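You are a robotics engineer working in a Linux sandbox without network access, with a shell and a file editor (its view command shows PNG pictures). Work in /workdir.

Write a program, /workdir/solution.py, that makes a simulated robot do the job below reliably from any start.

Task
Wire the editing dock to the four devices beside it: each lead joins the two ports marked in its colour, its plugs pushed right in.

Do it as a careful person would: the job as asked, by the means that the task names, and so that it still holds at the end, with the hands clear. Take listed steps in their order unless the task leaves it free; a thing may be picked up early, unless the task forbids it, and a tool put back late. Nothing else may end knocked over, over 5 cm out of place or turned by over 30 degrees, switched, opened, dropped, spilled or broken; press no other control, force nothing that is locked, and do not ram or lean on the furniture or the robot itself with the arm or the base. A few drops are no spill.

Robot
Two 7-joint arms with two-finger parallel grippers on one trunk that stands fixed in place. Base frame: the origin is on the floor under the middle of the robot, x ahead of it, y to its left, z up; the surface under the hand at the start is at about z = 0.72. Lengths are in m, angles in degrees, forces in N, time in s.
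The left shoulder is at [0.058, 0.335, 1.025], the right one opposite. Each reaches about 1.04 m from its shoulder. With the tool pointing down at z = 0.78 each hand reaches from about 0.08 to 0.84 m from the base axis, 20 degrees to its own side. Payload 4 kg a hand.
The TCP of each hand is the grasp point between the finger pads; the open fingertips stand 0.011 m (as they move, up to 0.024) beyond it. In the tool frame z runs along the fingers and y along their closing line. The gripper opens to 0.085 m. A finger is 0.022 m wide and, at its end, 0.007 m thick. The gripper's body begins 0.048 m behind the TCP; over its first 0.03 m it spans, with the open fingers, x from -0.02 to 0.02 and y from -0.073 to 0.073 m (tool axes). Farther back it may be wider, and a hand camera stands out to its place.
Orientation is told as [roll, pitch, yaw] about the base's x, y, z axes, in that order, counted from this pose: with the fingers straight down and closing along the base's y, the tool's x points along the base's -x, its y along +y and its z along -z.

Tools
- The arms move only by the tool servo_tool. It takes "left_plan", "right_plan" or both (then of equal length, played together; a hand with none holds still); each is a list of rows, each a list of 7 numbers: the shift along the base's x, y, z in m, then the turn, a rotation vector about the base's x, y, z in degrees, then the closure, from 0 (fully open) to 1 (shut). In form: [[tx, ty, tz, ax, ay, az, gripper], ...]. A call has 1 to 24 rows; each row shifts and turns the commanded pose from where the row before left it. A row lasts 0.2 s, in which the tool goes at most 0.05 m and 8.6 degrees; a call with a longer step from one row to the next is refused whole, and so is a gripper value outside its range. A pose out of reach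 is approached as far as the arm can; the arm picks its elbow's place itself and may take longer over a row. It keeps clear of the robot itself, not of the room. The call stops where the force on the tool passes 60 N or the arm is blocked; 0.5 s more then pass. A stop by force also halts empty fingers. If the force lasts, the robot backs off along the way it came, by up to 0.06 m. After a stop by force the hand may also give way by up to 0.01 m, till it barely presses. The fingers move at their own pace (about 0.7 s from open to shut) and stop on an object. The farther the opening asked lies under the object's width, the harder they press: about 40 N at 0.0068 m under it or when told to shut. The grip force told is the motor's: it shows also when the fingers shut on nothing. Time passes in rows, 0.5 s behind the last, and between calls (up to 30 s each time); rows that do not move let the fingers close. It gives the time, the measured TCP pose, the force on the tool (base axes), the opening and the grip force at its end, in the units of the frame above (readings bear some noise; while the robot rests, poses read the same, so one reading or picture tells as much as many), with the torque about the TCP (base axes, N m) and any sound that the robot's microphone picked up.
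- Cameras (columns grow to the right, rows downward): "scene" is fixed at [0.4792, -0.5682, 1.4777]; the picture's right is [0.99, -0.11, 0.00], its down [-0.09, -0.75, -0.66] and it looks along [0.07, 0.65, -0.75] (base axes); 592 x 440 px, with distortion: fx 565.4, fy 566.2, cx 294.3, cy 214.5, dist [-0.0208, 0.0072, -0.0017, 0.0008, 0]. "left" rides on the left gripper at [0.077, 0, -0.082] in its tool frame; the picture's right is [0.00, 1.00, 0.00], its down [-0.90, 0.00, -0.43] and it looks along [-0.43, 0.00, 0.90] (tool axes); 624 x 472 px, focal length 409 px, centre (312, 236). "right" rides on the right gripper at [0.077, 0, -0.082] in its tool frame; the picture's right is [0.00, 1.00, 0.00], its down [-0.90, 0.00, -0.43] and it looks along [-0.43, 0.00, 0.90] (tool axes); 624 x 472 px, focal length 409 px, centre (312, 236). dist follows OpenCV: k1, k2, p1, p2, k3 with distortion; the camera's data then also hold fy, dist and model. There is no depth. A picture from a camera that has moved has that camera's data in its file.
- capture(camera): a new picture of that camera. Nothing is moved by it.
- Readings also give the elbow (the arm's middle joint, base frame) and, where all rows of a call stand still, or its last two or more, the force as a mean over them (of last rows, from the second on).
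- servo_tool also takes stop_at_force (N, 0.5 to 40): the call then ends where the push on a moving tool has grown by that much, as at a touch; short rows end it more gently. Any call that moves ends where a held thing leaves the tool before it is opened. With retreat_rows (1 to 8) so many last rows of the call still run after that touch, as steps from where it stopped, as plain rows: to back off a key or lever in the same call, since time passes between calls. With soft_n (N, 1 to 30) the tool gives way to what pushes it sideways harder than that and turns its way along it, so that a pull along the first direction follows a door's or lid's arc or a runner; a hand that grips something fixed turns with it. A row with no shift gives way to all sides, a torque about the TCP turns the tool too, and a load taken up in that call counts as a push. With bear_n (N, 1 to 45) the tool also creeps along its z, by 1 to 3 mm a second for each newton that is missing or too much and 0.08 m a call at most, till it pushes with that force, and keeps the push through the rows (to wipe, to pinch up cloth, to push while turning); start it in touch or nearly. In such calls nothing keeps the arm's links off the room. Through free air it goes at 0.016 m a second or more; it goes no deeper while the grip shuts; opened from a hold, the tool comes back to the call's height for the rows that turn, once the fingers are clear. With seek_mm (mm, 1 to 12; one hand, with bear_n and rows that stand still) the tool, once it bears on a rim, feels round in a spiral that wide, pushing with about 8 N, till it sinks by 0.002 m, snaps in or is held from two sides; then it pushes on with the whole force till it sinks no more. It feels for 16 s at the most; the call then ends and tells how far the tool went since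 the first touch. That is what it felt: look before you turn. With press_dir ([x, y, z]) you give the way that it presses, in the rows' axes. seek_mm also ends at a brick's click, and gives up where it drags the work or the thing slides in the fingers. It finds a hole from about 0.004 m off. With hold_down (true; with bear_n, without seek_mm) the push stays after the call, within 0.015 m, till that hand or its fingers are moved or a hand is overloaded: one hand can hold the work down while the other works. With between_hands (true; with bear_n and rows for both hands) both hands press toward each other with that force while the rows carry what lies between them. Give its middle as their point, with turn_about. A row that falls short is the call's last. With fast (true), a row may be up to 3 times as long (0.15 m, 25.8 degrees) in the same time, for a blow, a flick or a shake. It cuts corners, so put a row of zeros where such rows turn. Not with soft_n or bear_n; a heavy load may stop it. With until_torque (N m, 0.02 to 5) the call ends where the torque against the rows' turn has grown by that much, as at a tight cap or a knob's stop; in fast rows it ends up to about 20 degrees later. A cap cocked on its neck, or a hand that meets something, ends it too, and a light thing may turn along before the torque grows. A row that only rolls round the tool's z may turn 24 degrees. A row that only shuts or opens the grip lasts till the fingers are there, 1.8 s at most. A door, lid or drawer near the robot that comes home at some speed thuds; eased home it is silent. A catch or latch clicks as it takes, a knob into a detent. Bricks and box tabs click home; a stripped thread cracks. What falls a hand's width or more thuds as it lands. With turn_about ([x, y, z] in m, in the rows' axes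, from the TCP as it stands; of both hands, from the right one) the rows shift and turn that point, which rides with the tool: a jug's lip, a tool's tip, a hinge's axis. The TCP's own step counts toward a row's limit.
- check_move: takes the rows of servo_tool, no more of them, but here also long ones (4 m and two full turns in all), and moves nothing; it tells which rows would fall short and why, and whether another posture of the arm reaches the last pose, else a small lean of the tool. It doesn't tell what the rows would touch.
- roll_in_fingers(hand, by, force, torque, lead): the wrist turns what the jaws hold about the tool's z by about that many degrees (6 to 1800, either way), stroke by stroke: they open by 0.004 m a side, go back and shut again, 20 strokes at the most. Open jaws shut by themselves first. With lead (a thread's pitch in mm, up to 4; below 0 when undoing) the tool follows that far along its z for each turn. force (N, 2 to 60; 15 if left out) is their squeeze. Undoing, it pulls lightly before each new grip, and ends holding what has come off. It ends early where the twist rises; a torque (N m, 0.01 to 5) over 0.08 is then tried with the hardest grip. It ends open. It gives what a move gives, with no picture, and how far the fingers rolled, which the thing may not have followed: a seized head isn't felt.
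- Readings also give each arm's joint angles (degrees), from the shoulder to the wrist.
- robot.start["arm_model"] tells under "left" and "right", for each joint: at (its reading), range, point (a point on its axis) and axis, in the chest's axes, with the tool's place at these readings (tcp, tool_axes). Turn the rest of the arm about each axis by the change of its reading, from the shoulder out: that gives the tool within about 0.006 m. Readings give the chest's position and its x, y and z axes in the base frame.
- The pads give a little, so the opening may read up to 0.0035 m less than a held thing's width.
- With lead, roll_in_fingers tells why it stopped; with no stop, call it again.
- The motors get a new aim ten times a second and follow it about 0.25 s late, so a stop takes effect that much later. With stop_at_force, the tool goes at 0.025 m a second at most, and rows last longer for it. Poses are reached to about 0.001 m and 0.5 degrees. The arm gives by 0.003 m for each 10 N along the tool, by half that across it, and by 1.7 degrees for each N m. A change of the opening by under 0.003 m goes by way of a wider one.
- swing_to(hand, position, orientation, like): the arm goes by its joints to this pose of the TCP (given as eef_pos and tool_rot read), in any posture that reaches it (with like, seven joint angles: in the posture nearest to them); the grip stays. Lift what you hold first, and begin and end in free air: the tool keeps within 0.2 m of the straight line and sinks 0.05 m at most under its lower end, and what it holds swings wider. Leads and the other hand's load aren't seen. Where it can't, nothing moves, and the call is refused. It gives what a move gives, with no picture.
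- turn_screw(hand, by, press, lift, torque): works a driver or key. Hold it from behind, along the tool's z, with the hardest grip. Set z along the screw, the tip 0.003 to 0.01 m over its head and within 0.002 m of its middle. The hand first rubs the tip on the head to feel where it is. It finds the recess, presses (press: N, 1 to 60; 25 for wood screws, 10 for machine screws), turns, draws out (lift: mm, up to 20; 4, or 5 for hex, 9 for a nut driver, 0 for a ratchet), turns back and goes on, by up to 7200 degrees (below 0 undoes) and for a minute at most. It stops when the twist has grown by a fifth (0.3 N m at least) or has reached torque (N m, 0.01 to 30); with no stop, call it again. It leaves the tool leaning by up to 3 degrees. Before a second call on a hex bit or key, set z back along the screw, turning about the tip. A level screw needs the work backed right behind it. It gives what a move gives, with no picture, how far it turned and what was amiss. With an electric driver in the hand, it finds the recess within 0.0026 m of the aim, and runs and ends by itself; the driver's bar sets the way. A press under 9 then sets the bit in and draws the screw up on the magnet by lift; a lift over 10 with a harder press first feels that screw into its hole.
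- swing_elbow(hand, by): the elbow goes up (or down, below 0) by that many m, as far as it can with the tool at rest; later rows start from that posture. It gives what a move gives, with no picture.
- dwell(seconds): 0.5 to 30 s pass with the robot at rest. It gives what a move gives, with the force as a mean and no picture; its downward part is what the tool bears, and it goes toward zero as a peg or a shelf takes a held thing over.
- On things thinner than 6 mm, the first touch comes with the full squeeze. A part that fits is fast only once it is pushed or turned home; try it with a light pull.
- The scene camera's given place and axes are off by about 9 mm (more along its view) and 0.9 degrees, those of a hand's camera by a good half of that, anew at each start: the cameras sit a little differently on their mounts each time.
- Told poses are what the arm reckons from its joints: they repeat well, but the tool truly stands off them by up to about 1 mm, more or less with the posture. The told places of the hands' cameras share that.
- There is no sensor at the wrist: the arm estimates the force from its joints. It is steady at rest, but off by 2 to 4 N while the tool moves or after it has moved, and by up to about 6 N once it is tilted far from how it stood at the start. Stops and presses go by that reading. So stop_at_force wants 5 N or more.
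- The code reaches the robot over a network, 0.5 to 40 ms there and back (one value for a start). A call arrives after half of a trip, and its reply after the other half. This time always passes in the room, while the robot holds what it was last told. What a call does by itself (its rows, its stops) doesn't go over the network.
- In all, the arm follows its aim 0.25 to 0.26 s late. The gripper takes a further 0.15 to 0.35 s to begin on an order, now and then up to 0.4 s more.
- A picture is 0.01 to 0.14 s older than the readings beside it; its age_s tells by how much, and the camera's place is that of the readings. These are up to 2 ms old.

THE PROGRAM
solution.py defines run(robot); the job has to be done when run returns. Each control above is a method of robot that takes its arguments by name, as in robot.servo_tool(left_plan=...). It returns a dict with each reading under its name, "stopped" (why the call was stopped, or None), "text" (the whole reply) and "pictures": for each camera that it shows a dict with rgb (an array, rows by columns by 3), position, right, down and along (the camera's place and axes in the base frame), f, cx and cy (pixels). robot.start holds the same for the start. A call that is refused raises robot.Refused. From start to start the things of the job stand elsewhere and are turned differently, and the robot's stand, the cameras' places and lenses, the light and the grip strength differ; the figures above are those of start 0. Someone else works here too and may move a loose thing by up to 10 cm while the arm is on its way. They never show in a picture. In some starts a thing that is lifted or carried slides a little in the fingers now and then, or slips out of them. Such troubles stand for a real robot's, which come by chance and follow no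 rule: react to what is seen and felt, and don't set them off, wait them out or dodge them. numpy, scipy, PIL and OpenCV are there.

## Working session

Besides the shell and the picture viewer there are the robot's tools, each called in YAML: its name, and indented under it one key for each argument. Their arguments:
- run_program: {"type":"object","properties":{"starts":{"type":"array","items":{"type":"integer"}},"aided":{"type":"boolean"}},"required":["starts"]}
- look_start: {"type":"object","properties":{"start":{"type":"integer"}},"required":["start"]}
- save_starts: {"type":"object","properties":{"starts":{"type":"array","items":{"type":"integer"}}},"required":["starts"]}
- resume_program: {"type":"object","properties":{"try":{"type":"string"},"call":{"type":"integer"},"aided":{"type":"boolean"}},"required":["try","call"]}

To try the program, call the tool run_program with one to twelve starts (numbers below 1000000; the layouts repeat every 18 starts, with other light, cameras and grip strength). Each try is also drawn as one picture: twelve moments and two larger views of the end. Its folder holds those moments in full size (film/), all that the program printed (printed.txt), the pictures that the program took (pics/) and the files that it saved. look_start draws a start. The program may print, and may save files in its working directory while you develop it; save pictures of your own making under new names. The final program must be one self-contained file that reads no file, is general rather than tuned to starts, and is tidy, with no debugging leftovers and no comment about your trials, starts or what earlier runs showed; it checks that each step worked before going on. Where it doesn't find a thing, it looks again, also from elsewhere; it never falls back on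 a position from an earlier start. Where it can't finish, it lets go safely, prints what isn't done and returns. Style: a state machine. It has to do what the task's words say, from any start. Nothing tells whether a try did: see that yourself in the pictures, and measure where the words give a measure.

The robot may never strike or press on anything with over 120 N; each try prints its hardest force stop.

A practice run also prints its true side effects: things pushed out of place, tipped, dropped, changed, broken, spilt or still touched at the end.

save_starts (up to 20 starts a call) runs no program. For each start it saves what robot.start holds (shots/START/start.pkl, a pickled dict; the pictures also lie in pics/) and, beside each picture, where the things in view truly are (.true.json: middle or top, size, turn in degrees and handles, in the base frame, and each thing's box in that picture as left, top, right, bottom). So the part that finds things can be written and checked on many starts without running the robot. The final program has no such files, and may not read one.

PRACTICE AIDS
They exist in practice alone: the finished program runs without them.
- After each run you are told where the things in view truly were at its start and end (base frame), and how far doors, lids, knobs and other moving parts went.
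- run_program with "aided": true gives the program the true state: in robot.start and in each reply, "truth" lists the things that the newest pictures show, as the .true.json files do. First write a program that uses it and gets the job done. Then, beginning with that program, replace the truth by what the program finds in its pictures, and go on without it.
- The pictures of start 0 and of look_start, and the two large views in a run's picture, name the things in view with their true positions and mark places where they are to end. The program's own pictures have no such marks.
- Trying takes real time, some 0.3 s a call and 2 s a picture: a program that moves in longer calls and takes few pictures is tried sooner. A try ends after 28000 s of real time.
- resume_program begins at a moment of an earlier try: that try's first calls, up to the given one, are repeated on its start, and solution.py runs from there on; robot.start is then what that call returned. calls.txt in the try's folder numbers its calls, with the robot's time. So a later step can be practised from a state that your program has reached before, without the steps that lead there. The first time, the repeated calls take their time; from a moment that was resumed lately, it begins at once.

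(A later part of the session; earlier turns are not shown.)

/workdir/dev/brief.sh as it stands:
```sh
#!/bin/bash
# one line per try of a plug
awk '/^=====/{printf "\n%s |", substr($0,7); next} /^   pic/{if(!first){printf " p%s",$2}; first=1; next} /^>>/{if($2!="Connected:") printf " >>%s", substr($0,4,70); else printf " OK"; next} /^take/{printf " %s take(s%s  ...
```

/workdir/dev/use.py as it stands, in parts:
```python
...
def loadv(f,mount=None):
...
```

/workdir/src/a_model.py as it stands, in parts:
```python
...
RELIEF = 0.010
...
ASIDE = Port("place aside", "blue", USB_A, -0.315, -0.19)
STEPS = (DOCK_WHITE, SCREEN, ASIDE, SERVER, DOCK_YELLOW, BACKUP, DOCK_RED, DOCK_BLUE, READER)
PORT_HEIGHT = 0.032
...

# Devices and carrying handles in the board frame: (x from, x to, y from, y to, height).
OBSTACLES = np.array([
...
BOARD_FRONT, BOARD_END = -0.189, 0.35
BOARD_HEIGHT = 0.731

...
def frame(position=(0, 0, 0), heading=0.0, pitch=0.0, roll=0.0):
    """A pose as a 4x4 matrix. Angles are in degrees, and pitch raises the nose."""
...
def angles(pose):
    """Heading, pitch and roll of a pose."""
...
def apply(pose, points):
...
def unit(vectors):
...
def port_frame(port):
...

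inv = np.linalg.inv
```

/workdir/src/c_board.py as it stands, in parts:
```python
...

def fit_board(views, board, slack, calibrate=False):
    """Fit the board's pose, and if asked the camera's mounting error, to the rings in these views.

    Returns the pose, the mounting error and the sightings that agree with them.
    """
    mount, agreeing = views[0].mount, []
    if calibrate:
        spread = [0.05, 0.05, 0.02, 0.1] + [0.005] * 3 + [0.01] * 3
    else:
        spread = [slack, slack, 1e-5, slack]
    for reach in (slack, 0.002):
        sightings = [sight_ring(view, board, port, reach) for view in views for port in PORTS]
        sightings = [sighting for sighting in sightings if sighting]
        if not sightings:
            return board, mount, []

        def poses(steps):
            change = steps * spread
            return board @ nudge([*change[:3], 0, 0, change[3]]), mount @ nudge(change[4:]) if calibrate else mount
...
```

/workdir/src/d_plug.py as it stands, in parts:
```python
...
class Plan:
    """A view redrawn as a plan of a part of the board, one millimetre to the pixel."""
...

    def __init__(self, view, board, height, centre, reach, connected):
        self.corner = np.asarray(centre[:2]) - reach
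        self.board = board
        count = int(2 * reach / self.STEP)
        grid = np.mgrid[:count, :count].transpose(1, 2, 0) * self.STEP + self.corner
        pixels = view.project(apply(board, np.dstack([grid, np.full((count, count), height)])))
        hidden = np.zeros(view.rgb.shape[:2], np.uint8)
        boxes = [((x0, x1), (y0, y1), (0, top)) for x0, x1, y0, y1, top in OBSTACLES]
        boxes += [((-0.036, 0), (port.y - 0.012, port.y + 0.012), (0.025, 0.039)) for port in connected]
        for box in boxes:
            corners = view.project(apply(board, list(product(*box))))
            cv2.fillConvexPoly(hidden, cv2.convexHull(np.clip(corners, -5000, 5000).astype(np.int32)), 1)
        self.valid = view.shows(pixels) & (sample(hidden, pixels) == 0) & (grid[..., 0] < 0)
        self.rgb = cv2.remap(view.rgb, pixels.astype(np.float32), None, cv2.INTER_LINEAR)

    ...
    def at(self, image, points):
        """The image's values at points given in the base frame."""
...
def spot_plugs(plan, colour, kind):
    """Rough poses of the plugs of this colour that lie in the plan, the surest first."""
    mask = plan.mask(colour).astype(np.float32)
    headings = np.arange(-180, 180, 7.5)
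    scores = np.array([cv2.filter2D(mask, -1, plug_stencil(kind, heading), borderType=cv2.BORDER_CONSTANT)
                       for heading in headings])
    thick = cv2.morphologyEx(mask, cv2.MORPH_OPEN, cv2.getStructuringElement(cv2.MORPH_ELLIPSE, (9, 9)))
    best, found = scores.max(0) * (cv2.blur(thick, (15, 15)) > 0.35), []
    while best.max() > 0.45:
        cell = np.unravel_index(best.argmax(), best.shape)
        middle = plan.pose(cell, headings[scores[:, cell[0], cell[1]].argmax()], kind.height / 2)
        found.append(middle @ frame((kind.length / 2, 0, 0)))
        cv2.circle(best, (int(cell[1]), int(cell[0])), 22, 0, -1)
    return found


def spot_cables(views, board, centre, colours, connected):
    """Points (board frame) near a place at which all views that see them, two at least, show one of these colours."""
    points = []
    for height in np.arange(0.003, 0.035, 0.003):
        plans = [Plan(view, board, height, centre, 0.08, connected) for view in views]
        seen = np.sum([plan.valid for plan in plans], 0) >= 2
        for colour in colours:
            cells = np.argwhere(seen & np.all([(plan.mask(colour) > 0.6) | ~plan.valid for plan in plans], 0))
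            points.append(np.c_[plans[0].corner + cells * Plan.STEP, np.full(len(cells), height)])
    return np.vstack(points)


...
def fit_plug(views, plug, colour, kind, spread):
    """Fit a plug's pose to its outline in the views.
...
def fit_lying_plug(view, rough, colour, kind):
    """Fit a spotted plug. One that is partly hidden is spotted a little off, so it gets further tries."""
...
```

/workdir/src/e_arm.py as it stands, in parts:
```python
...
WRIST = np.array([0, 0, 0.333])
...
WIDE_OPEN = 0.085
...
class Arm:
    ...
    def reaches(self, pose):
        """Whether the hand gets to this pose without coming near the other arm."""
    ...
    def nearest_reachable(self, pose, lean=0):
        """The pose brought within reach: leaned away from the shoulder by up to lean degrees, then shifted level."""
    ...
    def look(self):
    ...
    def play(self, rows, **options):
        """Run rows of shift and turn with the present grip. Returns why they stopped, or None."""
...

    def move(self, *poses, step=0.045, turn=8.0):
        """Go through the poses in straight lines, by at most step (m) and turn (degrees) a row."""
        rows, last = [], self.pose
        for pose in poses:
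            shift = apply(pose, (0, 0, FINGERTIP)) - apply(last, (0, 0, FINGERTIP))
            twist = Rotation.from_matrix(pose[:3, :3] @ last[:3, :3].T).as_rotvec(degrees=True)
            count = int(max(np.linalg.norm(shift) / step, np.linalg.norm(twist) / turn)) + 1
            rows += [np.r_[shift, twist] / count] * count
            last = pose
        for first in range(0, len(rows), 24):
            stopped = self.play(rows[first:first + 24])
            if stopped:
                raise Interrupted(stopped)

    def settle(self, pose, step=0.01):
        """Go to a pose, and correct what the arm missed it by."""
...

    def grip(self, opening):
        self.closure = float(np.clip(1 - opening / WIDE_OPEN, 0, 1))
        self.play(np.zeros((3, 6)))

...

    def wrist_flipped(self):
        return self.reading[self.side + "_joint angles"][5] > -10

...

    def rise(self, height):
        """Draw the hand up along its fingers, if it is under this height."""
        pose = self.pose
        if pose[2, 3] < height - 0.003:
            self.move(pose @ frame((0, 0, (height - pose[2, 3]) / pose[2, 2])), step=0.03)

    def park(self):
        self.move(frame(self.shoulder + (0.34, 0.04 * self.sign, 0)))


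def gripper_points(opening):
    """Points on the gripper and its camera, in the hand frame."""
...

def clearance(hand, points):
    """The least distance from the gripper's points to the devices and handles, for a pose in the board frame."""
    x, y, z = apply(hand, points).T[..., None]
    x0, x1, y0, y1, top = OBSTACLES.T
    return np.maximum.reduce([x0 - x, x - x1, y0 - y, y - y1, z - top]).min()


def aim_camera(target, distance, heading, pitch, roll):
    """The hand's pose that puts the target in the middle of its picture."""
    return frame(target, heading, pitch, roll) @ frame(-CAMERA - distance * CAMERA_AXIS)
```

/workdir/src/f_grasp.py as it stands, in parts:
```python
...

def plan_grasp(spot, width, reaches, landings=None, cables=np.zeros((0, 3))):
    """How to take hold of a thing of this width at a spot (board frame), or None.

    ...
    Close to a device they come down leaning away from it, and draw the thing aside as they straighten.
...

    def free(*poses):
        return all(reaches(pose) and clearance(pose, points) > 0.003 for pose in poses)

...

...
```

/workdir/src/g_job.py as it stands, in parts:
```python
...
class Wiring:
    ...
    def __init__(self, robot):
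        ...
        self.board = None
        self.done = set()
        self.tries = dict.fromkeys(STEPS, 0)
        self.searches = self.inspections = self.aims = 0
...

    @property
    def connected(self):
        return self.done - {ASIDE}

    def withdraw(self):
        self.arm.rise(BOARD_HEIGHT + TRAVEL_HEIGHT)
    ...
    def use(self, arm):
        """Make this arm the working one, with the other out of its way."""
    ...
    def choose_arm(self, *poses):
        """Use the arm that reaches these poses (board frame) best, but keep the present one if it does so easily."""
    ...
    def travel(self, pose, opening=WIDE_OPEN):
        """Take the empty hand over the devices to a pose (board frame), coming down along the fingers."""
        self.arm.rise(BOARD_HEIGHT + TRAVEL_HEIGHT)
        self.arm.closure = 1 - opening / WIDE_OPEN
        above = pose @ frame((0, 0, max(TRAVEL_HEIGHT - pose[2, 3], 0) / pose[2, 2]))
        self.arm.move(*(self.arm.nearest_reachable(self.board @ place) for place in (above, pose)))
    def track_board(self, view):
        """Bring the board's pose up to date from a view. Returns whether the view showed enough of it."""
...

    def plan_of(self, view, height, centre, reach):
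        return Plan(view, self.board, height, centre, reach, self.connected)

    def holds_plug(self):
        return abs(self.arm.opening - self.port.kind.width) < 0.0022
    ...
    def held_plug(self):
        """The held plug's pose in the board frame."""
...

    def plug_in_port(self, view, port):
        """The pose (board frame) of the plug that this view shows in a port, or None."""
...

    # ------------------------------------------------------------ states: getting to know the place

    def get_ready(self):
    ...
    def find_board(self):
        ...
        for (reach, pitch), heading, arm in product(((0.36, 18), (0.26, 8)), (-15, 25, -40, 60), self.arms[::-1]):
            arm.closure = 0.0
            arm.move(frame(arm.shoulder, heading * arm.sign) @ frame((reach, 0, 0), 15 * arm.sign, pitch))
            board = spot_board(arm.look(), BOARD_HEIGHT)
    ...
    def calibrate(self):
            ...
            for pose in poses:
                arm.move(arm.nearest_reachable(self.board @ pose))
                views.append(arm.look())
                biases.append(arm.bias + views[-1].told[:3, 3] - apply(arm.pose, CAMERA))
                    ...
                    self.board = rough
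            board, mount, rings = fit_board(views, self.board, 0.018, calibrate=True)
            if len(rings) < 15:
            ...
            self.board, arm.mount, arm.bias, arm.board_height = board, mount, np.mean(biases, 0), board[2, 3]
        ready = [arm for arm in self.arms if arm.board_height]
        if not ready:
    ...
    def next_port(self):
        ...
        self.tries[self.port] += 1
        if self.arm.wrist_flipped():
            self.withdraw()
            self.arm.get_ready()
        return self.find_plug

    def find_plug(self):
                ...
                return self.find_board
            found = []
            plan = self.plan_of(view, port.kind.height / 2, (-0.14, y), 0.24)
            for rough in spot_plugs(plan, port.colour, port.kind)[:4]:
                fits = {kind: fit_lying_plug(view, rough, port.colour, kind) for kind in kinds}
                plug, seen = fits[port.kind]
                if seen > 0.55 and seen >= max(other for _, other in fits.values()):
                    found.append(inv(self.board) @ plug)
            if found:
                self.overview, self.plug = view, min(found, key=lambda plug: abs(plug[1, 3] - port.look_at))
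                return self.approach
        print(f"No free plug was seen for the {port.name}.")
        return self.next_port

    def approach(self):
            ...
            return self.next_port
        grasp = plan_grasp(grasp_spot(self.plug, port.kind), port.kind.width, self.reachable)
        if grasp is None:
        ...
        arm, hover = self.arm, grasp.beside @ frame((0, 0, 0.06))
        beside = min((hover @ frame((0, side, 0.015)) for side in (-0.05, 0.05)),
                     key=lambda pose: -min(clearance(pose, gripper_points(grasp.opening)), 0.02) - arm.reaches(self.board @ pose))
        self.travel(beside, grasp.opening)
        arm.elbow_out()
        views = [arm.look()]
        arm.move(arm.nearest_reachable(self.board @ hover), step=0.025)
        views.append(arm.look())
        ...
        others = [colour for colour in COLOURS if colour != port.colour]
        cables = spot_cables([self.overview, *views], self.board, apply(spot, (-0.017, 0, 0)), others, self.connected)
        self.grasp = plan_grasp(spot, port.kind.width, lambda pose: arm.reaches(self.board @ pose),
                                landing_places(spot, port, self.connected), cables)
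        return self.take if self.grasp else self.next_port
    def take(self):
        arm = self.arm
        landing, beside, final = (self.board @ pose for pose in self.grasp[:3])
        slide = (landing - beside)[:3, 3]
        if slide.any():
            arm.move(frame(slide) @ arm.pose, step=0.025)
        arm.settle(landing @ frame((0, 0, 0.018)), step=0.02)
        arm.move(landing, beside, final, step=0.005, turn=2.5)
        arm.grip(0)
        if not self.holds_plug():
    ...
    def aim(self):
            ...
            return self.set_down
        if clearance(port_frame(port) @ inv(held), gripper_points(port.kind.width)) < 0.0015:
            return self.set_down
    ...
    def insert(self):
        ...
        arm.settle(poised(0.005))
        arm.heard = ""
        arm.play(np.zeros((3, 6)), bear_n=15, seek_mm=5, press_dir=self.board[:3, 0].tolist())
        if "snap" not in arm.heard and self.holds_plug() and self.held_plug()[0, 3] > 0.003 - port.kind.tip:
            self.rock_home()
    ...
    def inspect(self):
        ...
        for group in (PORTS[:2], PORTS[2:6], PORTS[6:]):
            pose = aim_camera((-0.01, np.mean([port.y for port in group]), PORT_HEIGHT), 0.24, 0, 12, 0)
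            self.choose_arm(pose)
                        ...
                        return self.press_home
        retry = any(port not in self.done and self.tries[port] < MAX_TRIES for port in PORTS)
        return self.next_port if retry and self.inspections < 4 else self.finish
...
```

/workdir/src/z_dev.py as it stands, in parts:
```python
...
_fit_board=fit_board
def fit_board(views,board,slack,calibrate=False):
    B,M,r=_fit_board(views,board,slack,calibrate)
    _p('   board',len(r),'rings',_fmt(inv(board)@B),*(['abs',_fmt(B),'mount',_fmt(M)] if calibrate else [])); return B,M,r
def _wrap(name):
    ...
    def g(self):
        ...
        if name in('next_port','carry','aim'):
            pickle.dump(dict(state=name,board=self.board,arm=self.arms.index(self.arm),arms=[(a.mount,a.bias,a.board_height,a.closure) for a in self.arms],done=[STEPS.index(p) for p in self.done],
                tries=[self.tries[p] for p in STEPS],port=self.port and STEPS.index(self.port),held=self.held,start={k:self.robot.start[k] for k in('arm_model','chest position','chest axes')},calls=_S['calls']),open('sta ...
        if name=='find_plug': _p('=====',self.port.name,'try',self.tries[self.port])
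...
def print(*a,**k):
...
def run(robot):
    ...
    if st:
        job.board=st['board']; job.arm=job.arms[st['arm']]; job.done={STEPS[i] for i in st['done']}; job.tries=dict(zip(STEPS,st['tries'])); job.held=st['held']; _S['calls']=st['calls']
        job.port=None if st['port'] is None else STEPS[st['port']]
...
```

View /workdir/view/a.png

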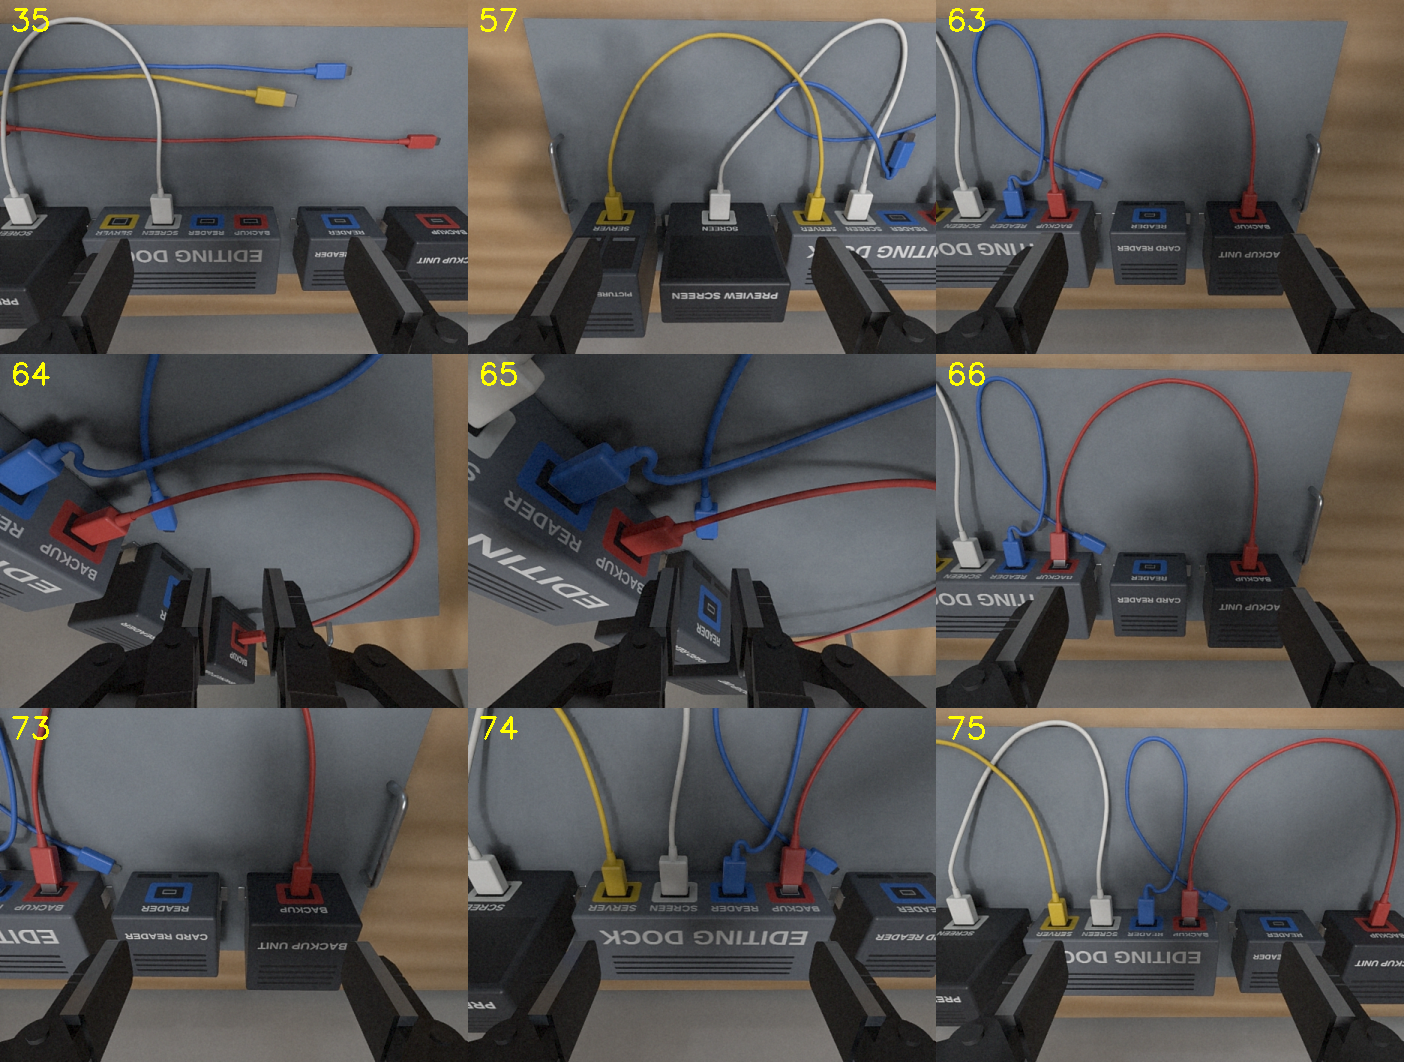

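```bash
cd /workdir && for d in runs/01[2346]_*; do echo $d $(grep -h " abs " $d/log.txt | sed 's/.*abs \[[^ ]* *[^ ]* *\([^ ]*\) *\].*mount/z=\1 mount/') $(grep -m1 bias $d/log.txt | sed 's/.*bias//; s/array//g'); done; for d in runs/01[46]_*; do echo $d; grep -h "^carry" $d/log.txt | awk '{printf "%s ", $2}'; echo;  grep -h "fit .* 2 seen" $d/log.txt | head -9 | sed 's/.*err \[//; s/\].*//' | awk '{printf "%s ", $3}'; echo; done
```

```text
runs/012_start0 z=732.4 mount [-0.2 4. 1.7] [ 0.1 -0.1 0. ] z=729.9 mount [ 1.3 -1.6 -2.7] [-0.5 0.1 0.1] [([-0.3, 0.6, 0.9]), ([ 0. , 0.7, -1.7])]
runs/013_start19 z=714.2 mount [ -2.2 -19.1 3.3] [ 0.1 -0.5 0. ] z=728.4 mount [7.2 1.4 2.4] [0.2 0.1 0.1] [([0.3, 0.8, 0.9]), ([ 0.4, 0.8, -1.7])]
runs/013_start20 z=731.4 mount [ 0.7 -3.4 -7.8] [ 0.1 -0.1 0. ] z=729.1 mount [-1. -8.4 -4.6] [ 0.3 -0.2 -0.2] [([ 1. , -0.2, 1. ]), ([ 0.9, -0.4, -1.7])]
runs/013_start21 z=732.1 mount [ 2.8 2.7 -7.1] [-0. 0.1 0.1] z=729.4 mount [-3.3 1.2 15.1] [-0.4 0.2 0.7] [([ 0.2, -0.5, 0.8]), ([ 0.2, -0.7, -1.6])]
runs/014_start22 z=731.9 mount [-2.3 -3.7 9.9] [-0.2 -0.2 0.6] z=729.7 mount [-0.2 5.1 -5.5] [ 0.2 0.1 -0.2] [([ 0.8, -0.1, 0.4]), ([ 0.6, -0.3, -1.5])]
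runs/016_start24 z=732. mount [ 2.6 -0.7 -1.3] [ 0.3 0.8 -0.4] z=728.7 mount [ 0.3 -2. -13.3] [ 0.4 -0.3 0.2] [([-0.6, -0.2, 1. ]), ([ 0.3, 0.3, -2.6])]
runs/016_start27 z=732. mount [-3.9 -1.6 -5.1] [ 0.3 -0.9 -0.2] z=731.8 mount [-1.7 1.9 -6.9] [-0.4 -0.3 -0.2] [([0.7, 0.5, 1. ]), ([ 0.7, 0.6, -1.7])]
runs/016_start37 z=730.5 mount [5.5 3.8 0.2] [ 0.5 -0.1 -0.3] [([0., 0., 0.]), ([ 0.6, 0.3, -1.4])]
runs/016_start41 z=729.7 mount [ 1.9 1.8 -0. ] [ 0.6 -0.3 -0.4] [([0., 0., 0.]), ([ 0.9, -0. , -1.8])]
runs/014_start22
left right right left left left right left left 
1. 1.1 0.6 0.3 0.7 1.3 -0.2 -0.2 2.1 
runs/016_start24
left right right right left left right right left right 
1.1 0.1 0.1 0.3 0.9 1.1 -0.3 1.9 -3.1 
runs/016_start27
left right right right left left right right 
2.3 0.4 -0.2 1. 1.1 2.9 2.5 -0.1 -0.3 
runs/016_start37
left left left left left left left left 
-0.2 1.1 1.3 1.3 1.3 0.7 0.8 0.9 1.1 
runs/016_start41
left left left left left left left left 
1.1 1.5 0.5 -0.6 1.2 1.3 0.4 0.7 0.9 
```

```bash
cd /workdir && python - <<'EOF'
def edit(p,*pairs):
    s=open(p).read()
    for a,b in pairs:
        if isinstance(a,tuple):
            i=s.index(a[0]); j=s.index(a[1],i); s=s[:i]+b+s[j:]
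        else:
            assert s.count(a)==1,(p,a,s.count(a)); s=s.replace(a,b)
    open(p,'w').write(s)
open('dev/ed.py','w').write('''def edit(p,*pairs):
    s=open(p).read()
    for a,b in pairs:
        if isinstance(a,tuple):
            i=s.index(a[0]); j=s.index(a[1],i); s=s[:i]+b+s[j:]
        else:
            assert s.count(a)==1,(p,a,s.count(a)); s=s.replace(a,b)
    open(p,'w').write(s)
''')
edit('src/a_model.py',
(("# Devices and carrying","BOARD_HEIGHT ="),'''# Devices and carrying handles in the board frame, from and to along x, y and z.
FIXTURES = [
    (0.0, 0.09, 0.235, 0.315, 0, 0.076),
    (0.0, 0.09, 0.130, 0.207, 0, 0.063),
    (0.0, 0.10, -0.100, 0.100, 0, 0.060),
    (0.0, 0.07, -0.235, -0.110, 0, 0.125),
    (0.0, 0.10, -0.323, -0.243, 0, 0.110),
    (-0.09, 0.01, 0.330, 0.340, 0, 0.040),
    (-0.09, 0.01, -0.340, -0.330, 0, 0.040),
]
'''),
('''inv = np.linalg.inv''','''def obstacles(connected=()):
    """Boxes round the fixtures, and round the plugs in these ports."""
    return np.array(FIXTURES + [(-port.kind.length - RELIEF, 0, port.y - 0.011, port.y + 0.011, 0.025, 0.039)
                                for port in connected])


inv = np.linalg.inv'''))
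edit('src/c_board.py',
('def fit_board(views, board, slack, calibrate=False):','def fit_board(views, board, slack, calibrate=False, height_slack=1e-5):'),
('''    if calibrate:
        spread = [0.05, 0.05, 0.02, 0.1] + [0.005] * 3 + [0.01] * 3
    else:
        spread = [slack, slack, 1e-5, slack]
''','''    if calibrate:
        spread = [0.05, 0.05, height_slack, 0.1] + [0.005] * 3 + [0.01] * 3
    else:
        spread = [slack, slack, height_slack, slack]
'''))
edit('src/d_plug.py',
("def __init__(self, view, board, height, centre, reach, connected):","def __init__(self, view, board, height, centre, reach, boxes):"),
(("        boxes = [((x0, x1)","            corners = view"),"        for box in boxes.reshape(-1, 3, 2):\n"),
("def spot_cables(views, board, centre, colours, connected):","def spot_cables(views, board, centre, colours, boxes):"),
("centre, 0.08, connected)","centre, 0.08, boxes)"),
('''def spot_cables(''','''def cable_behind(plan, plug, colour, kind):
    """Whether a plug's cable leaves it at the back, as it does unless the pose is turned about."""
    line = np.array(list(product(np.arange(0.004, 0.022, 0.001), (-0.001, 0, 0.001), [0])))
    mask = plan.mask(colour)
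    return plan.at(mask, apply(plug, -line - (kind.length, 0, 0))).mean() > plan.at(mask, apply(plug, line)).mean()


def spot_cables('''))
edit('src/e_arm.py',
("    def move(self, *poses, step=0.045, turn=8.0):","    def move(self, *poses, step=0.045, turn=8.0, **options):"),
("self.play(rows[first:first + 24])","self.play(rows[first:first + 24], **options)"),
('''    def grip(self''','''    def feel(self, pose):
        """Go gently to a pose. A touch ends the move, and is trouble unless it comes just before the end."""
        try:
            self.move(pose, step=0.005, stop_at_force=9)
        except Interrupted:
            if np.linalg.norm((pose - self.pose)[:3, 3]) > 0.003:
                raise

    def grip(self'''),
(("    def wrist_flipped","    def rise"),'''    def contorted(self):
        """Whether the shoulder or the wrist has passed its straight position and left the working posture."""
        joints = self.reading[self.side + "_joint angles"]
        return joints[1] < 0 or joints[5] > -10 or max(abs(joints[0]), abs(joints[2])) > 155

    def elbow_out(self):
        """Lower an elbow that has crept up, which keeps the shoulder and the wrist bent and so quick to turn."""
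        line = unit(apply(self.pose, WRIST) - self.shoulder)
        elbow = self.reading[self.side + "_elbow"] - self.shoulder
        elbow = elbow - line * (elbow @ line)
        radius = np.linalg.norm(elbow)
        if 0.05 < self.sign * elbow @ unit(np.cross((0, 0, 1), line)) / radius < 0.55:
            drop = elbow[2] - 0.68 * radius * np.linalg.norm(line[:2])
            self.reading = self.robot.swing_elbow(hand=self.side, by=-float(drop))

'''),
('''0.04 * self.sign, 0)))
''','''0.04 * self.sign, 0)))
        self.elbow_out()
'''),
(("def clearance","def aim_camera"),'''def clearance(hand, points, boxes):
    """The least distance from the gripper's points to the boxes' tops and sides, for a pose in the board frame."""
    x, y, z = apply(hand, points).T[..., None]
    x0, x1, y0, y1, _, top = boxes.T
    return np.maximum.reduce([x0 - x, x - x1, y0 - y, y - y1, z - top]).min()


'''))
edit('src/f_grasp.py',
("def plan_grasp(spot, width, reaches, landings","def plan_grasp(spot, width, reaches, boxes, landings"),
("clearance(pose, points) > 0.003","clearance(pose, points, boxes) > 0.003"))
edit('src/g_job.py',
("        self.done = set()\n","        self.done, self.entered = set(), set()\n"),
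('''    def withdraw(self):''','''    @property
    def boxes(self):
        return obstacles(self.connected)

    def withdraw(self):'''),
('''        self.arm.closure = 1 - opening / WIDE_OPEN
''','''        self.arm.elbow_out()
        self.arm.closure = 1 - opening / WIDE_OPEN
'''),
(("    def plan_of","    def holds_plug"),""),
(("    def plug_in_port","    # ------------------------------------------------------------ states: getting"),'''    def view_ports(self, *ports):
        pose = aim_camera((-0.01, np.mean([port.y for port in ports]), PORT_HEIGHT), 0.25, 0, 12, 0)
        self.choose_arm(pose)
        self.travel(pose)
        view = self.arm.look()
        self.track_board(view)
        return view

    def plug_in_port(self, view, port):
        """The pose (board frame) of the plug that this view shows in a port or hanging from its mouth, or None."""
        best, most = None, 0.45
        for gap, droop in ((0.001, 0), (0.006, 2), (port.kind.tip, 15)):
            guess = port_frame(port) @ frame((-gap, 0, -0.00015 * droop), 0, droop)
            plug, seen = fit_plug([view], self.board @ guess, port.colour, port.kind, (0.003, 0.0005, 0.0003, 1, 1.5, 1.5))
            if seen > most:
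                best, most = inv(self.board) @ plug, seen + 0.1
        return best

    def seated(self, view, port):
        plug = self.plug_in_port(view, port)
        return plug is not None and plug[0, 3] > -0.002

'''),
('''                arm.move(arm.nearest_reachable(self.board @ pose))
                views.append''','''                arm.elbow_out()
                arm.move(arm.nearest_reachable(self.board @ pose))
                views.append'''),
(("            board, mount, rings = fit_board(views","        ready = [arm"),'''            board, _, rings = fit_board(views, self.board, 0.018, calibrate=True, height_slack=0.02)
            if len(rings) < 15:
                return self.find_board
            arm.bias = np.mean(biases, 0)
            # The views tell the height least well, so a small difference from the expected one is mostly put aside.
            board[2, 3] -= 0.7 * np.clip(board[2, 3] - BOARD_HEIGHT - arm.bias[2], -0.003, 0.003)
            self.board, arm.mount, _ = fit_board(views, board, 0.004, calibrate=True)
            arm.board_height = self.board[2, 3]
'''),
('''        if self.arm.wrist_flipped():
            self.withdraw()
            self.arm.get_ready()
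        return self.find_plug
''','''        if self.arm.contorted():
            self.withdraw()
            self.arm.get_ready()
        return self.check_port if self.port in self.entered else self.find_plug

    def check_port(self):
        """A plug that is only partly in its port is taken from there, to be put in afresh."""
        self.overview = self.view_ports(self.port)
        self.plug = self.plug_in_port(self.overview, self.port)
        if self.plug is None:
            return self.find_plug
        if self.plug[0, 3] < -0.002:
            return self.approach
        self.done.add(self.port)
        return self.next_port
'''),
(("            found = []","        print(f\"No free plug"),'''            found = []
            plan = Plan(view, self.board, port.kind.height / 2, (-0.14, y), 0.24, self.boxes)
            for rough in spot_plugs(plan, port.colour, port.kind)[:4]:
                fits = {kind: fit_lying_plug(view, rough, port.colour, kind) for kind in kinds}
                plug, seen = fits[port.kind]
                if seen > 0.55 and seen >= max(other for _, other in fits.values()) and cable_behind(plan, plug, port):
                    plug = inv(self.board) @ plug
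                    found.append((seen - 2 * abs(plug[1, 3] - port.look_at), plug))
            if found:
                self.overview, self.plug = view, max(found, key=lambda entry: entry[0])[1]
                return self.approach
'''),
("port.kind.width, self.reachable)","port.kind.width, self.reachable, self.boxes)"),
('''        beside = min((hover @ frame((0, side, 0.015)) for side in (-0.05, 0.05)),
                     key=lambda pose: -min(clearance(pose, gripper_points(grasp.opening)), 0.02) - arm.reaches(self.board @ pose))
''','''        points = gripper_points(grasp.opening)
        beside = max((hover @ frame((0, side, 0.015)) for side in (-0.05, 0.05)),
                     key=lambda pose: min(clearance(pose, points, self.boxes), 0.02) + arm.reaches(self.board @ pose))
'''),
("others, self.connected)","others, self.boxes)"),
('''arm.reaches(self.board @ pose),
                                landing_places''','''arm.reaches(self.board @ pose), self.boxes,
                                landing_places'''),
('''        arm.settle(landing @ frame((0, 0, 0.018)), step=0.02)
        arm.move(landing, beside, final, step=0.005, turn=2.5)
''','''        arm.settle(landing @ frame((0, 0, 0.04)), step=0.02)
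        arm.feel(landing)
        arm.move(beside, final, step=0.005, turn=2.5)
'''),
('''        arm = self.arm
        arm.move(arm.nearest_reachable(frame((0, 0, 0.035))''','''        arm = self.arm
        if np.linalg.norm((self.held_plug() - port_frame(self.port))[:3, 3]) < 0.018:
            arm.move(frame(-0.03 * self.board[:3, 0]) @ arm.pose, step=0.005)
            return self.aim
        arm.move(arm.nearest_reachable(frame((0, 0, 0.035))'''),
("gripper_points(port.kind.width)) < 0.0015","gripper_points(port.kind.width), obstacles()) < 0.0015"),
('''        arm.heard = ""
''','''        arm.heard = ""
        self.entered.add(port)
'''),
(("        arm.closure = 0.0\n        arm.move(arm.pose @ frame((0, 0, 0.06))","    def lay"),'''        if self.seated(self.view_ports(port), port):
            print(f"Connected: {port.name}.")
            self.done.add(port)
        else:
            print(f"The plug is not right in the {port.name}.")
        return self.next_port

    # ------------------------------------------------------------ states: trouble and the end

'''),
(("            pose = aim_camera((-0.01, np.mean([port.y for port in group])","        retry = any"),'''            view = self.view_ports(*group)
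            for port in self.done.intersection(group):
                if not self.seated(view, port):
                    print(f"The plug has come loose from the {port.name}.")
                    self.done.remove(port)
'''))
edit('src/d_plug.py',
('def cable_behind(plan, plug, colour, kind):','def cable_behind(plan, plug, port):'),
('''    mask = plan.mask(colour)
    return plan.at(mask, apply(plug, -line - (kind.length, 0, 0))).mean() > plan.at(mask, apply(plug, line)).mean()''',
'''    mask = plan.mask(port.colour)
    return plan.at(mask, apply(plug, -line - (port.kind.length, 0, 0))).mean() > plan.at(mask, apply(plug, line)).mean()'''))
edit('src/z_dev.py',
("def fit_board(views,board,slack,calibrate=False):\n    B,M,r=_fit_board(views,board,slack,calibrate)","def fit_board(views,board,slack,calibrate=False,**k):\n    B,M,r=_fit_board(views,board,slack,calibrate,**k)"),
("done=[STEPS.index(p) for p in self.done],\n","done=[STEPS.index(p) for p in self.done],entered=[STEPS.index(p) for p in self.entered],\n"),
("job.held=st['held'];","job.held=st['held']; job.entered={STEPS[i] for i in st.get('entered',st['done'])};"))
EOF
bash dev/build.sh; grep -n "OBSTACLES\|BOARD_FRONT" solution.py; python - <<'EOF'
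exec(open('/workdir/dev/use.py').read())
# direction check on all overview pictures
for d in ('016_start24','016_start27','016_start41'):
  for f in sorted(glob.glob('/workdir/runs/%s/cap*.pkl'%d)):
    v=loadv(f)
    if v.tag!='find_plug': continue
    e=v.extra; v.mount=e['mount']; port=STEPS[e['port']]; B=e['board']
    boxes=obstacles({STEPS[k] for k in e['done']}-{ASIDE})
    y=apply(inv(B),e['hand'][:3,3])[1]
    plan=Plan(v,B,port.kind.height/2,(-0.14,y),0.24,boxes); out=[]
    for rough in spot_plugs(plan,port.colour,port.kind)[:4]:
        P,seen=fit_lying_plug(v,rough,port.colour,port.kind)
        if seen>0.5: out.append('%.2f %s h%.0f y%.0f'%(seen,cable_behind(plan,P,port),angles(inv(B)@P)[0],(inv(B)@P)[1,3]*1e3))
    if len(out)!=1 or 'False' in out[0]: print(d,f[-7:-4],port.name,out)
EOF
```

```text
016_start24 051 dock (blue) ['0.98 True h-89 y-316', '0.65 False h91 y-276']
016_start24 061 dock (blue) ['0.85 True h97 y58', '0.65 True h-23 y13', '0.57 False h-81 y14']
016_start24 064 dock (blue) ['0.81 False h-18 y23']
016_start24 074 card reader ['0.81 True h87 y61', '0.87 True h-178 y21', '0.51 True h-11 y16']
016_start24 080 dock (blue) []
016_start27 051 dock (blue) ['0.94 True h-87 y-315', '0.64 False h92 y-276']
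016_start27 057 dock (blue) ['0.85 True h176 y27', '0.55 True h-22 y16']
016_start27 066 card reader ['1.00 True h59 y113', '0.60 True h-105 y73']
016_start27 067 card reader ['1.00 True h59 y113', '0.59 True h-107 y72']
016_start27 068 card reader ['1.00 True h59 y113', '0.59 True h-108 y72']
016_start27 069 card reader ['1.00 True h59 y113', '0.59 True h-106 y73']
016_start27 070 card reader ['1.00 True h59 y113', '0.56 True h-106 y73']
016_start27 071 card reader ['1.00 True h59 y113', '0.56 True h-106 y73']
016_start27 072 card reader ['1.00 True h58 y113', '0.68 True h-107 y73']
```

run_program:
  starts: [37,25,26,28,29,30,31,32]
  aided: true

```text
start 37: the program ran to its end; ended at 349 s after 252 calls; force stops 0; side effects: none; picture: runs/017_start37/film.png
truly, at the start (base frame, m): red lead middle [0.409, 0.47, 0.733]; red plug middle [0.568, 0.316, 0.736], turned -134.0 degrees; red plug middle [0.253, 0.622, 0.735], turned 46.0 degrees; blue lead middle [0.359, 0.418, 0.733]; blue plug middle [0.517, 0.265, 0.736], turned -134.0 degrees; blue plug middle [0.203, 0.57, 0.735], turned 46.0 degrees; white lead middle [0.478, 0.453, 0.734]; white plug middle [0.321, 0.605, 0.736], turned 46.0 degrees; white plug middle [0.635, 0.301, 0.736], turned -134.0 degrees; yellow lead middle [0.428, 0.402, 0.734]; yellow plug middle [0.268, 0.557, 0.737], turned 46.0 degrees; yellow plug middle [0.588, 0.247, 0.737], turned -134.0 degrees; dock board middle [0.461, 0.478, 0.788], turned -44.0 degrees
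truly, at the end (base frame, m): red lead middle [0.274, 0.545, 0.747]; red plug middle [0.427, 0.545, 0.762], turned -44.0 degrees; red plug middle [0.28, 0.687, 0.763], turned -44.0 degrees; blue lead middle [0.327, 0.488, 0.745]; blue plug middle [0.461, 0.512, 0.762], turned -44.0 degrees; blue plug middle [0.357, 0.613, 0.762], turned -44.0 degrees; white lead middle [0.463, 0.353, 0.745]; white plug middle [0.494, 0.479, 0.762], turned -44.0 degrees; white plug middle [0.601, 0.375, 0.762], turned -44.0 degrees; yellow lead middle [0.53, 0.299, 0.747]; yellow plug middle [0.531, 0.449, 0.763], turned -44.0 degrees; yellow plug middle [0.683, 0.301, 0.763], turned -44.0 degrees; dock board middle [0.461, 0.478, 0.788], turned -44.0 degrees
All four leads are connected.

start 25: the program ran to its end; ended at 419 s after 273 calls; force stops 0; side effects: none; picture: runs/017_start25/film.png
truly, at the start (base frame, m): red lead middle [0.644, 0.058, 0.733]; red plug middle [0.635, -0.162, 0.736], turned 178.0 degrees; red plug middle [0.654, 0.276, 0.735], turned -2.0 degrees; blue lead middle [0.573, 0.061, 0.733]; blue plug middle [0.563, -0.159, 0.736], turned 178.0 degrees; blue plug middle [0.582, 0.279, 0.735], turned -2.0 degrees; white lead middle [0.678, -0.004, 0.734]; white plug middle [0.687, 0.214, 0.736], turned -2.0 degrees; white plug middle [0.669, -0.222, 0.736], turned 178.0 degrees; yellow lead middle [0.606, -0.001, 0.734]; yellow plug middle [0.615, 0.221, 0.737], turned -2.0 degrees; yellow plug middle [0.597, -0.223, 0.737], turned 178.0 degrees; dock board middle [0.685, 0.026, 0.788], turned -92.0 degrees
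truly, at the end (base frame, m): red lead middle [0.611, 0.209, 0.746]; red plug middle [0.712, 0.095, 0.762], turned -93.0 degrees; red plug middle [0.721, 0.299, 0.763], turned -92.0 degrees; blue lead middle [0.605, 0.133, 0.745]; blue plug middle [0.711, 0.048, 0.763], turned -92.0 degrees; blue plug middle [0.716, 0.192, 0.762], turned -92.0 degrees; white lead middle [0.593, -0.059, 0.745]; white plug middle [0.708, 0.001, 0.763], turned -92.0 degrees; white plug middle [0.701, -0.147, 0.762], turned -92.0 degrees; yellow lead middle [0.597, -0.146, 0.746]; yellow plug middle [0.71, -0.046, 0.763], turned -92.0 degrees; yellow plug middle [0.701, -0.258, 0.763], turned -92.0 degrees
All four leads are connected.

start 26: the program ran to its end; ended at 412 s after 267 calls; force stops 0; side effects: none; picture: runs/017_start26/film.png
truly, at the start (base frame, m): red lead middle [0.631, -0.015, 0.733]; red plug middle [0.636, -0.236, 0.736], turned -179.0 degrees; red plug middle [0.626, 0.203, 0.735], turned 1.0 degrees; blue lead middle [0.559, -0.017, 0.733]; blue plug middle [0.564, -0.237, 0.736], turned -179.0 degrees; blue plug middle [0.554, 0.201, 0.735], turned 1.0 degrees; white lead middle [0.668, -0.075, 0.734]; white plug middle [0.663, 0.143, 0.736], turned 1.0 degrees; white plug middle [0.673, -0.294, 0.736], turned -179.0 degrees; yellow lead middle [0.596, -0.077, 0.734]; yellow plug middle [0.591, 0.146, 0.737], turned 1.0 degrees; yellow plug middle [0.601, -0.299, 0.737], turned -179.0 degrees; dock board middle [0.674, -0.045, 0.788], turned -89.0 degrees
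truly, at the end (base frame, m): red lead middle [0.589, 0.137, 0.746]; red plug middle [0.697, 0.026, 0.763], turned -89.0 degrees; red plug middle [0.691, 0.231, 0.762], turned -92.0 degrees; blue lead middle [0.584, 0.049, 0.746]; blue plug middle [0.698, -0.021, 0.763], turned -89.0 degrees; blue plug middle [0.694, 0.123, 0.763], turned -89.0 degrees; white lead middle [0.587, -0.135, 0.746]; white plug middle [0.698, -0.068, 0.763], turned -89.0 degrees; white plug middle [0.701, -0.216, 0.763], turned -89.0 degrees; yellow lead middle [0.597, -0.221, 0.746]; yellow plug middle [0.703, -0.115, 0.763], turned -89.0 degrees; yellow plug middle [0.707, -0.327, 0.763], turned -89.0 degrees
All four leads are connected.

start 28: the program ran to its end; ended at 424 s after 279 calls; force stops 0; side effects: none; picture: runs/017_start28/film.png
truly, at the start (base frame, m): red lead middle [0.634, 0.057, 0.733]; red plug middle [0.64, -0.164, 0.736], turned -178.0 degrees; red plug middle [0.629, 0.275, 0.735], turned 1.0 degrees; blue lead middle [0.562, 0.055, 0.733]; blue plug middle [0.568, -0.165, 0.736], turned -178.0 degrees; blue plug middle [0.557, 0.273, 0.735], turned 1.0 degrees; white lead middle [0.672, -0.003, 0.734]; white plug middle [0.666, 0.215, 0.736], turned 2.0 degrees; white plug middle [0.678, -0.222, 0.736], turned -179.0 degrees; yellow lead middle [0.6, -0.005, 0.734]; yellow plug middle [0.594, 0.217, 0.737], turned 2.0 degrees; yellow plug middle [0.606, -0.228, 0.737], turned -178.0 degrees; dock board middle [0.677, 0.027, 0.788], turned -89.0 degrees
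truly, at the end (base frame, m): red lead middle [0.591, 0.206, 0.747]; red plug middle [0.7, 0.098, 0.763], turned -88.0 degrees; red plug middle [0.694, 0.302, 0.763], turned -89.0 degrees; blue lead middle [0.59, 0.129, 0.746]; blue plug middle [0.701, 0.051, 0.762], turned -88.0 degrees; blue plug middle [0.697, 0.195, 0.763], turned -89.0 degrees; white lead middle [0.591, -0.061, 0.745]; white plug middle [0.701, 0.004, 0.763], turned -89.0 degrees; white plug middle [0.705, -0.144, 0.762], turned -89.0 degrees; yellow lead middle [0.601, -0.149, 0.746]; yellow plug middle [0.706, -0.043, 0.763], turned -88.0 degrees; yellow plug middle [0.712, -0.255, 0.763], turned -88.0 degrees
All four leads are connected.

start 29: the program ran to its end; ended at 763 s after 502 calls; force stops 0; side effects: none; picture: runs/017_start29/film.png
truly, at the start (base frame, m): red lead middle [0.622, -0.016, 0.733]; red plug middle [0.622, -0.237, 0.736], turned 180.0 degrees; red plug middle [0.623, 0.202, 0.735], turned 0.0 degrees; blue lead middle [0.55, -0.016, 0.733]; blue plug middle [0.55, -0.237, 0.736], turned 180.0 degrees; blue plug middle [0.551, 0.202, 0.735], turned 0.0 degrees; white lead middle [0.658, -0.077, 0.734]; white plug middle [0.659, 0.141, 0.736], turned 0.0 degrees; white plug middle [0.658, -0.296, 0.736], turned 180.0 degrees; yellow lead middle [0.586, -0.077, 0.734]; yellow plug middle [0.587, 0.145, 0.737], turned 0.0 degrees; yellow plug middle [0.586, -0.3, 0.737], turned 180.0 degrees; dock board middle [0.664, -0.047, 0.788], turned -90.0 degrees
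truly, at the end (base frame, m): red lead middle [0.516, 0.202, 0.683]; red plug middle [0.464, 0.19, 0.503], turned 128.0 degrees; red plug middle [0.688, 0.225, 0.763], turned -82.0 degrees; blue lead middle [0.621, 0.0, 0.759]; blue plug middle [0.689, -0.024, 0.763], turned -90.0 degrees; blue plug middle [0.689, 0.12, 0.763], turned 93.0 degrees; white lead middle [0.575, -0.149, 0.745]; white plug middle [0.688, -0.071, 0.763], turned -90.0 degrees; white plug middle [0.688, -0.219, 0.763], turned -90.0 degrees; yellow lead middle [0.632, -0.173, 0.747]; yellow plug middle [0.692, -0.118, 0.763], turned -90.0 degrees; yellow plug middle [0.691, -0.329, 0.763], turned -93.0 degrees
The fingers missed the plug for the card reader.
The fingers missed the plug for the card reader.
The fingers missed the plug for the card reader.
The fingers missed the plug for the card reader.
The fingers missed the plug for the card reader.
The plug has come loose from the dock (red).
No free plug was seen for the dock (red).
No free plug was seen for the dock (red).
No free plug was seen for the dock (red).
No free plug was seen for the dock (red).
No free plug was seen for the dock (red).
No free plug was seen for the dock (red).
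No free plug was seen for the dock (red).
Not done: no plug in the dock (red).

start 30: the program ran to its end; ended at 449 s after 288 calls; force stops 0; side effects: none; picture: runs/017_start30/film.png
truly, at the start (base frame, m): red lead middle [0.656, -0.077, 0.733]; red plug middle [0.663, -0.297, 0.736], turned -178.0 degrees; red plug middle [0.649, 0.141, 0.735], turned 2.0 degrees; blue lead middle [0.584, -0.079, 0.733]; blue plug middle [0.591, -0.299, 0.736], turned -178.0 degrees; blue plug middle [0.577, 0.139, 0.735], turned 2.0 degrees; white lead middle [0.694, -0.137, 0.734]; white plug middle [0.687, 0.082, 0.736], turned 2.0 degrees; white plug middle [0.701, -0.355, 0.736], turned -178.0 degrees; yellow lead middle [0.622, -0.139, 0.734]; yellow plug middle [0.615, 0.084, 0.737], turned 2.0 degrees; yellow plug middle [0.629, -0.361, 0.737], turned -178.0 degrees
truly, at the end (base frame, m): red lead middle [0.612, 0.072, 0.746]; red plug middle [0.721, -0.035, 0.762], turned -88.0 degrees; red plug middle [0.715, 0.17, 0.762], turned -89.0 degrees; blue lead middle [0.609, -0.013, 0.746]; blue plug middle [0.723, -0.082, 0.763], turned -88.0 degrees; blue plug middle [0.718, 0.062, 0.763], turned -89.0 degrees; white lead middle [0.614, -0.198, 0.746]; white plug middle [0.728, -0.278, 0.763], turned -88.0 degrees; yellow lead middle [0.624, -0.283, 0.746]; yellow plug middle [0.729, -0.176, 0.763], turned -88.0 degrees; yellow plug middle [0.735, -0.389, 0.763], turned -88.0 degrees
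All four leads are connected.

start 31: the program ran to its end; ended at 395 s after 262 calls; force stops 0; side effects: none; picture: runs/017_start31/film.png
truly, at the start (base frame, m): red lead middle [0.639, 0.089, 0.733]; red plug middle [0.627, -0.131, 0.736], turned 177.0 degrees; red plug middle [0.651, 0.307, 0.735], turned -3.0 degrees; blue lead middle [0.567, 0.093, 0.733]; blue plug middle [0.555, -0.127, 0.736], turned 177.0 degrees; blue plug middle [0.58, 0.311, 0.735], turned -3.0 degrees; white lead middle [0.672, 0.026, 0.734]; white plug middle [0.684, 0.244, 0.736], turned -3.0 degrees; white plug middle [0.66, -0.192, 0.736], turned 177.0 degrees; yellow lead middle [0.6, 0.03, 0.734]; yellow plug middle [0.612, 0.252, 0.737], turned -3.0 degrees; yellow plug middle [0.588, -0.192, 0.737], turned 177.0 degrees; dock board middle [0.68, 0.056, 0.788], turned -93.0 degrees
truly, at the end (base frame, m): red lead middle [0.608, 0.241, 0.747]; red plug middle [0.708, 0.125, 0.762], turned -93.0 degrees; blue lead middle [0.604, 0.194, 0.739]; blue plug middle [0.705, 0.078, 0.763], turned -93.0 degrees; white lead middle [0.586, -0.028, 0.745]; white plug middle [0.702, 0.031, 0.762], turned -93.0 degrees; white plug middle [0.693, -0.118, 0.762], turned -92.0 degrees; yellow lead middle [0.589, -0.113, 0.746]; yellow plug middle [0.703, -0.016, 0.763], turned -93.0 degrees; yellow plug middle [0.691, -0.228, 0.763], turned -93.0 degrees
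The plug for the card reader lies where the hand has no room.
The plug for the card reader lies where the hand has no room.
The plug for the card reader lies where the hand has no room.
The plug for the card reader lies where the hand has no room.
The plug for the card reader lies where the hand has no room.
The plug for the card reader lies where the hand has no room.
The plug for the card reader lies where the hand has no room.
The plug for the card reader lies where the hand has no room.
Not done: no plug in the card reader.

start 32: the program ran to its end; ended at 414 s after 274 calls; force stops 0; side effects: none; picture: runs/017_start32/film.png
truly, at the start (base frame, m): red lead middle [0.636, -0.036, 0.733]; red plug middle [0.63, -0.257, 0.736], turned 178.0 degrees; red plug middle [0.643, 0.182, 0.735], turned -2.0 degrees; blue lead middle [0.564, -0.034, 0.733]; blue plug middle [0.558, -0.255, 0.736], turned 178.0 degrees; blue plug middle [0.571, 0.184, 0.735], turned -2.0 degrees; white lead middle [0.671, -0.098, 0.734]; white plug middle [0.677, 0.12, 0.736], turned -2.0 degrees; white plug middle [0.664, -0.317, 0.736], turned 178.0 degrees; yellow lead middle [0.599, -0.096, 0.734]; yellow plug middle [0.605, 0.126, 0.737], turned -2.0 degrees; yellow plug middle [0.592, -0.319, 0.737], turned 178.0 degrees; dock board middle [0.677, -0.068, 0.788], turned -92.0 degrees
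truly, at the end (base frame, m): red lead middle [0.601, 0.115, 0.746]; red plug middle [0.704, 0.001, 0.762], turned -92.0 degrees; red plug middle [0.71, 0.205, 0.762], turned -91.0 degrees; blue lead middle [0.596, 0.037, 0.746]; blue plug middle [0.703, -0.045, 0.763], turned -92.0 degrees; blue plug middle [0.707, 0.099, 0.763], turned -92.0 degrees; white lead middle [0.587, -0.154, 0.746]; white plug middle [0.7, -0.092, 0.763], turned -92.0 degrees; white plug middle [0.696, -0.241, 0.763], turned -92.0 degrees; yellow lead middle [0.592, -0.24, 0.746]; yellow plug middle [0.703, -0.14, 0.763], turned -92.0 degrees; yellow plug middle [0.697, -0.352, 0.763], turned -92.0 degrees
All four leads are connected.
```

```bash
cd /workdir; cat > dev/odd.sh <<'EOF'
#!/bin/bash
# only the tries that were not plain
for d in "$@"; do echo "## $d"; bash dev/brief.sh $d 260 | grep -v -E "try 1 \| p[0-9]+ (left|right) take\([^)]*\)( OK)?( inspect >>All four.*)?$" | grep -v -E "^( p1)?$"; done
EOF
bash dev/odd.sh runs/017_*
```

```text
## runs/017_start25
## runs/017_start26
## runs/017_start28
dock (yellow) try 1 | p36 left take(s0 a0 t15 r0) rock_home OK
## runs/017_start29
dock (yellow) try 1 | p36
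dock (yellow) try 2 | p39
dock (yellow) try 3 | p42
dock (yellow) try 4 | p45
dock (yellow) try 5 | p48
card reader try 1 | p67 left take(s12 a0 t15 r0) >>The fingers missed the plug for the card reader.
card reader try 2 | p70 left take(s12 a0 t15 r0) >>The fingers missed the plug for the card reader.
card reader try 3 | p73 left take(s0 a0 t15 r0) >>The fingers missed the plug for the card reader.
card reader try 4 | p76 left take(s0 a0 t15 r0) >>The fingers missed the plug for the card reader.
card reader try 5 | p79 left take(s0 a0 t15 r0) >>The fingers missed the plug for the card reader.
dock (yellow) try 6 | p82 right take(s35 a0 t15 r0) OK
card reader try 6 | p87 left take(s0 a0 t15 r0) OK inspect >>The plug has come loose from the dock (red).
dock (red) try 2 | p96 >>No free plug was seen for the dock (red).
dock (red) try 3 | p103 >>No free plug was seen for the dock (red).
dock (red) try 4 | p110 >>No free plug was seen for the dock (red).
dock (red) try 5 | p117 >>No free plug was seen for the dock (red).
dock (red) try 6 | p124 >>No free plug was seen for the dock (red).
dock (red) try 7 | p131 >>No free plug was seen for the dock (red).
dock (red) try 8 | p138 >>No free plug was seen for the dock (red). inspect >>Not done: no plug in the dock (red).
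## runs/017_start30
dock (red) try 1 | p47 right take(s0 a0 t15 r0) right take(s0 a0 t15 r0) rock_home OK
## runs/017_start31
card reader try 1 | p57 >>The plug for the card reader lies where the hand has no room.
card reader try 2 | p58 >>The plug for the card reader lies where the hand has no room.
card reader try 3 | p59 >>The plug for the card reader lies where the hand has no room.
card reader try 4 | p60 >>The plug for the card reader lies where the hand has no room.
card reader try 5 | p61 >>The plug for the card reader lies where the hand has no room.
card reader try 6 | p62 >>The plug for the card reader lies where the hand has no room.
card reader try 7 | p63 >>The plug for the card reader lies where the hand has no room.
card reader try 8 | p64 >>The plug for the card reader lies where the hand has no room. inspect >>Not done: no plug in the card reader.
## runs/017_start32
## runs/017_start37
```

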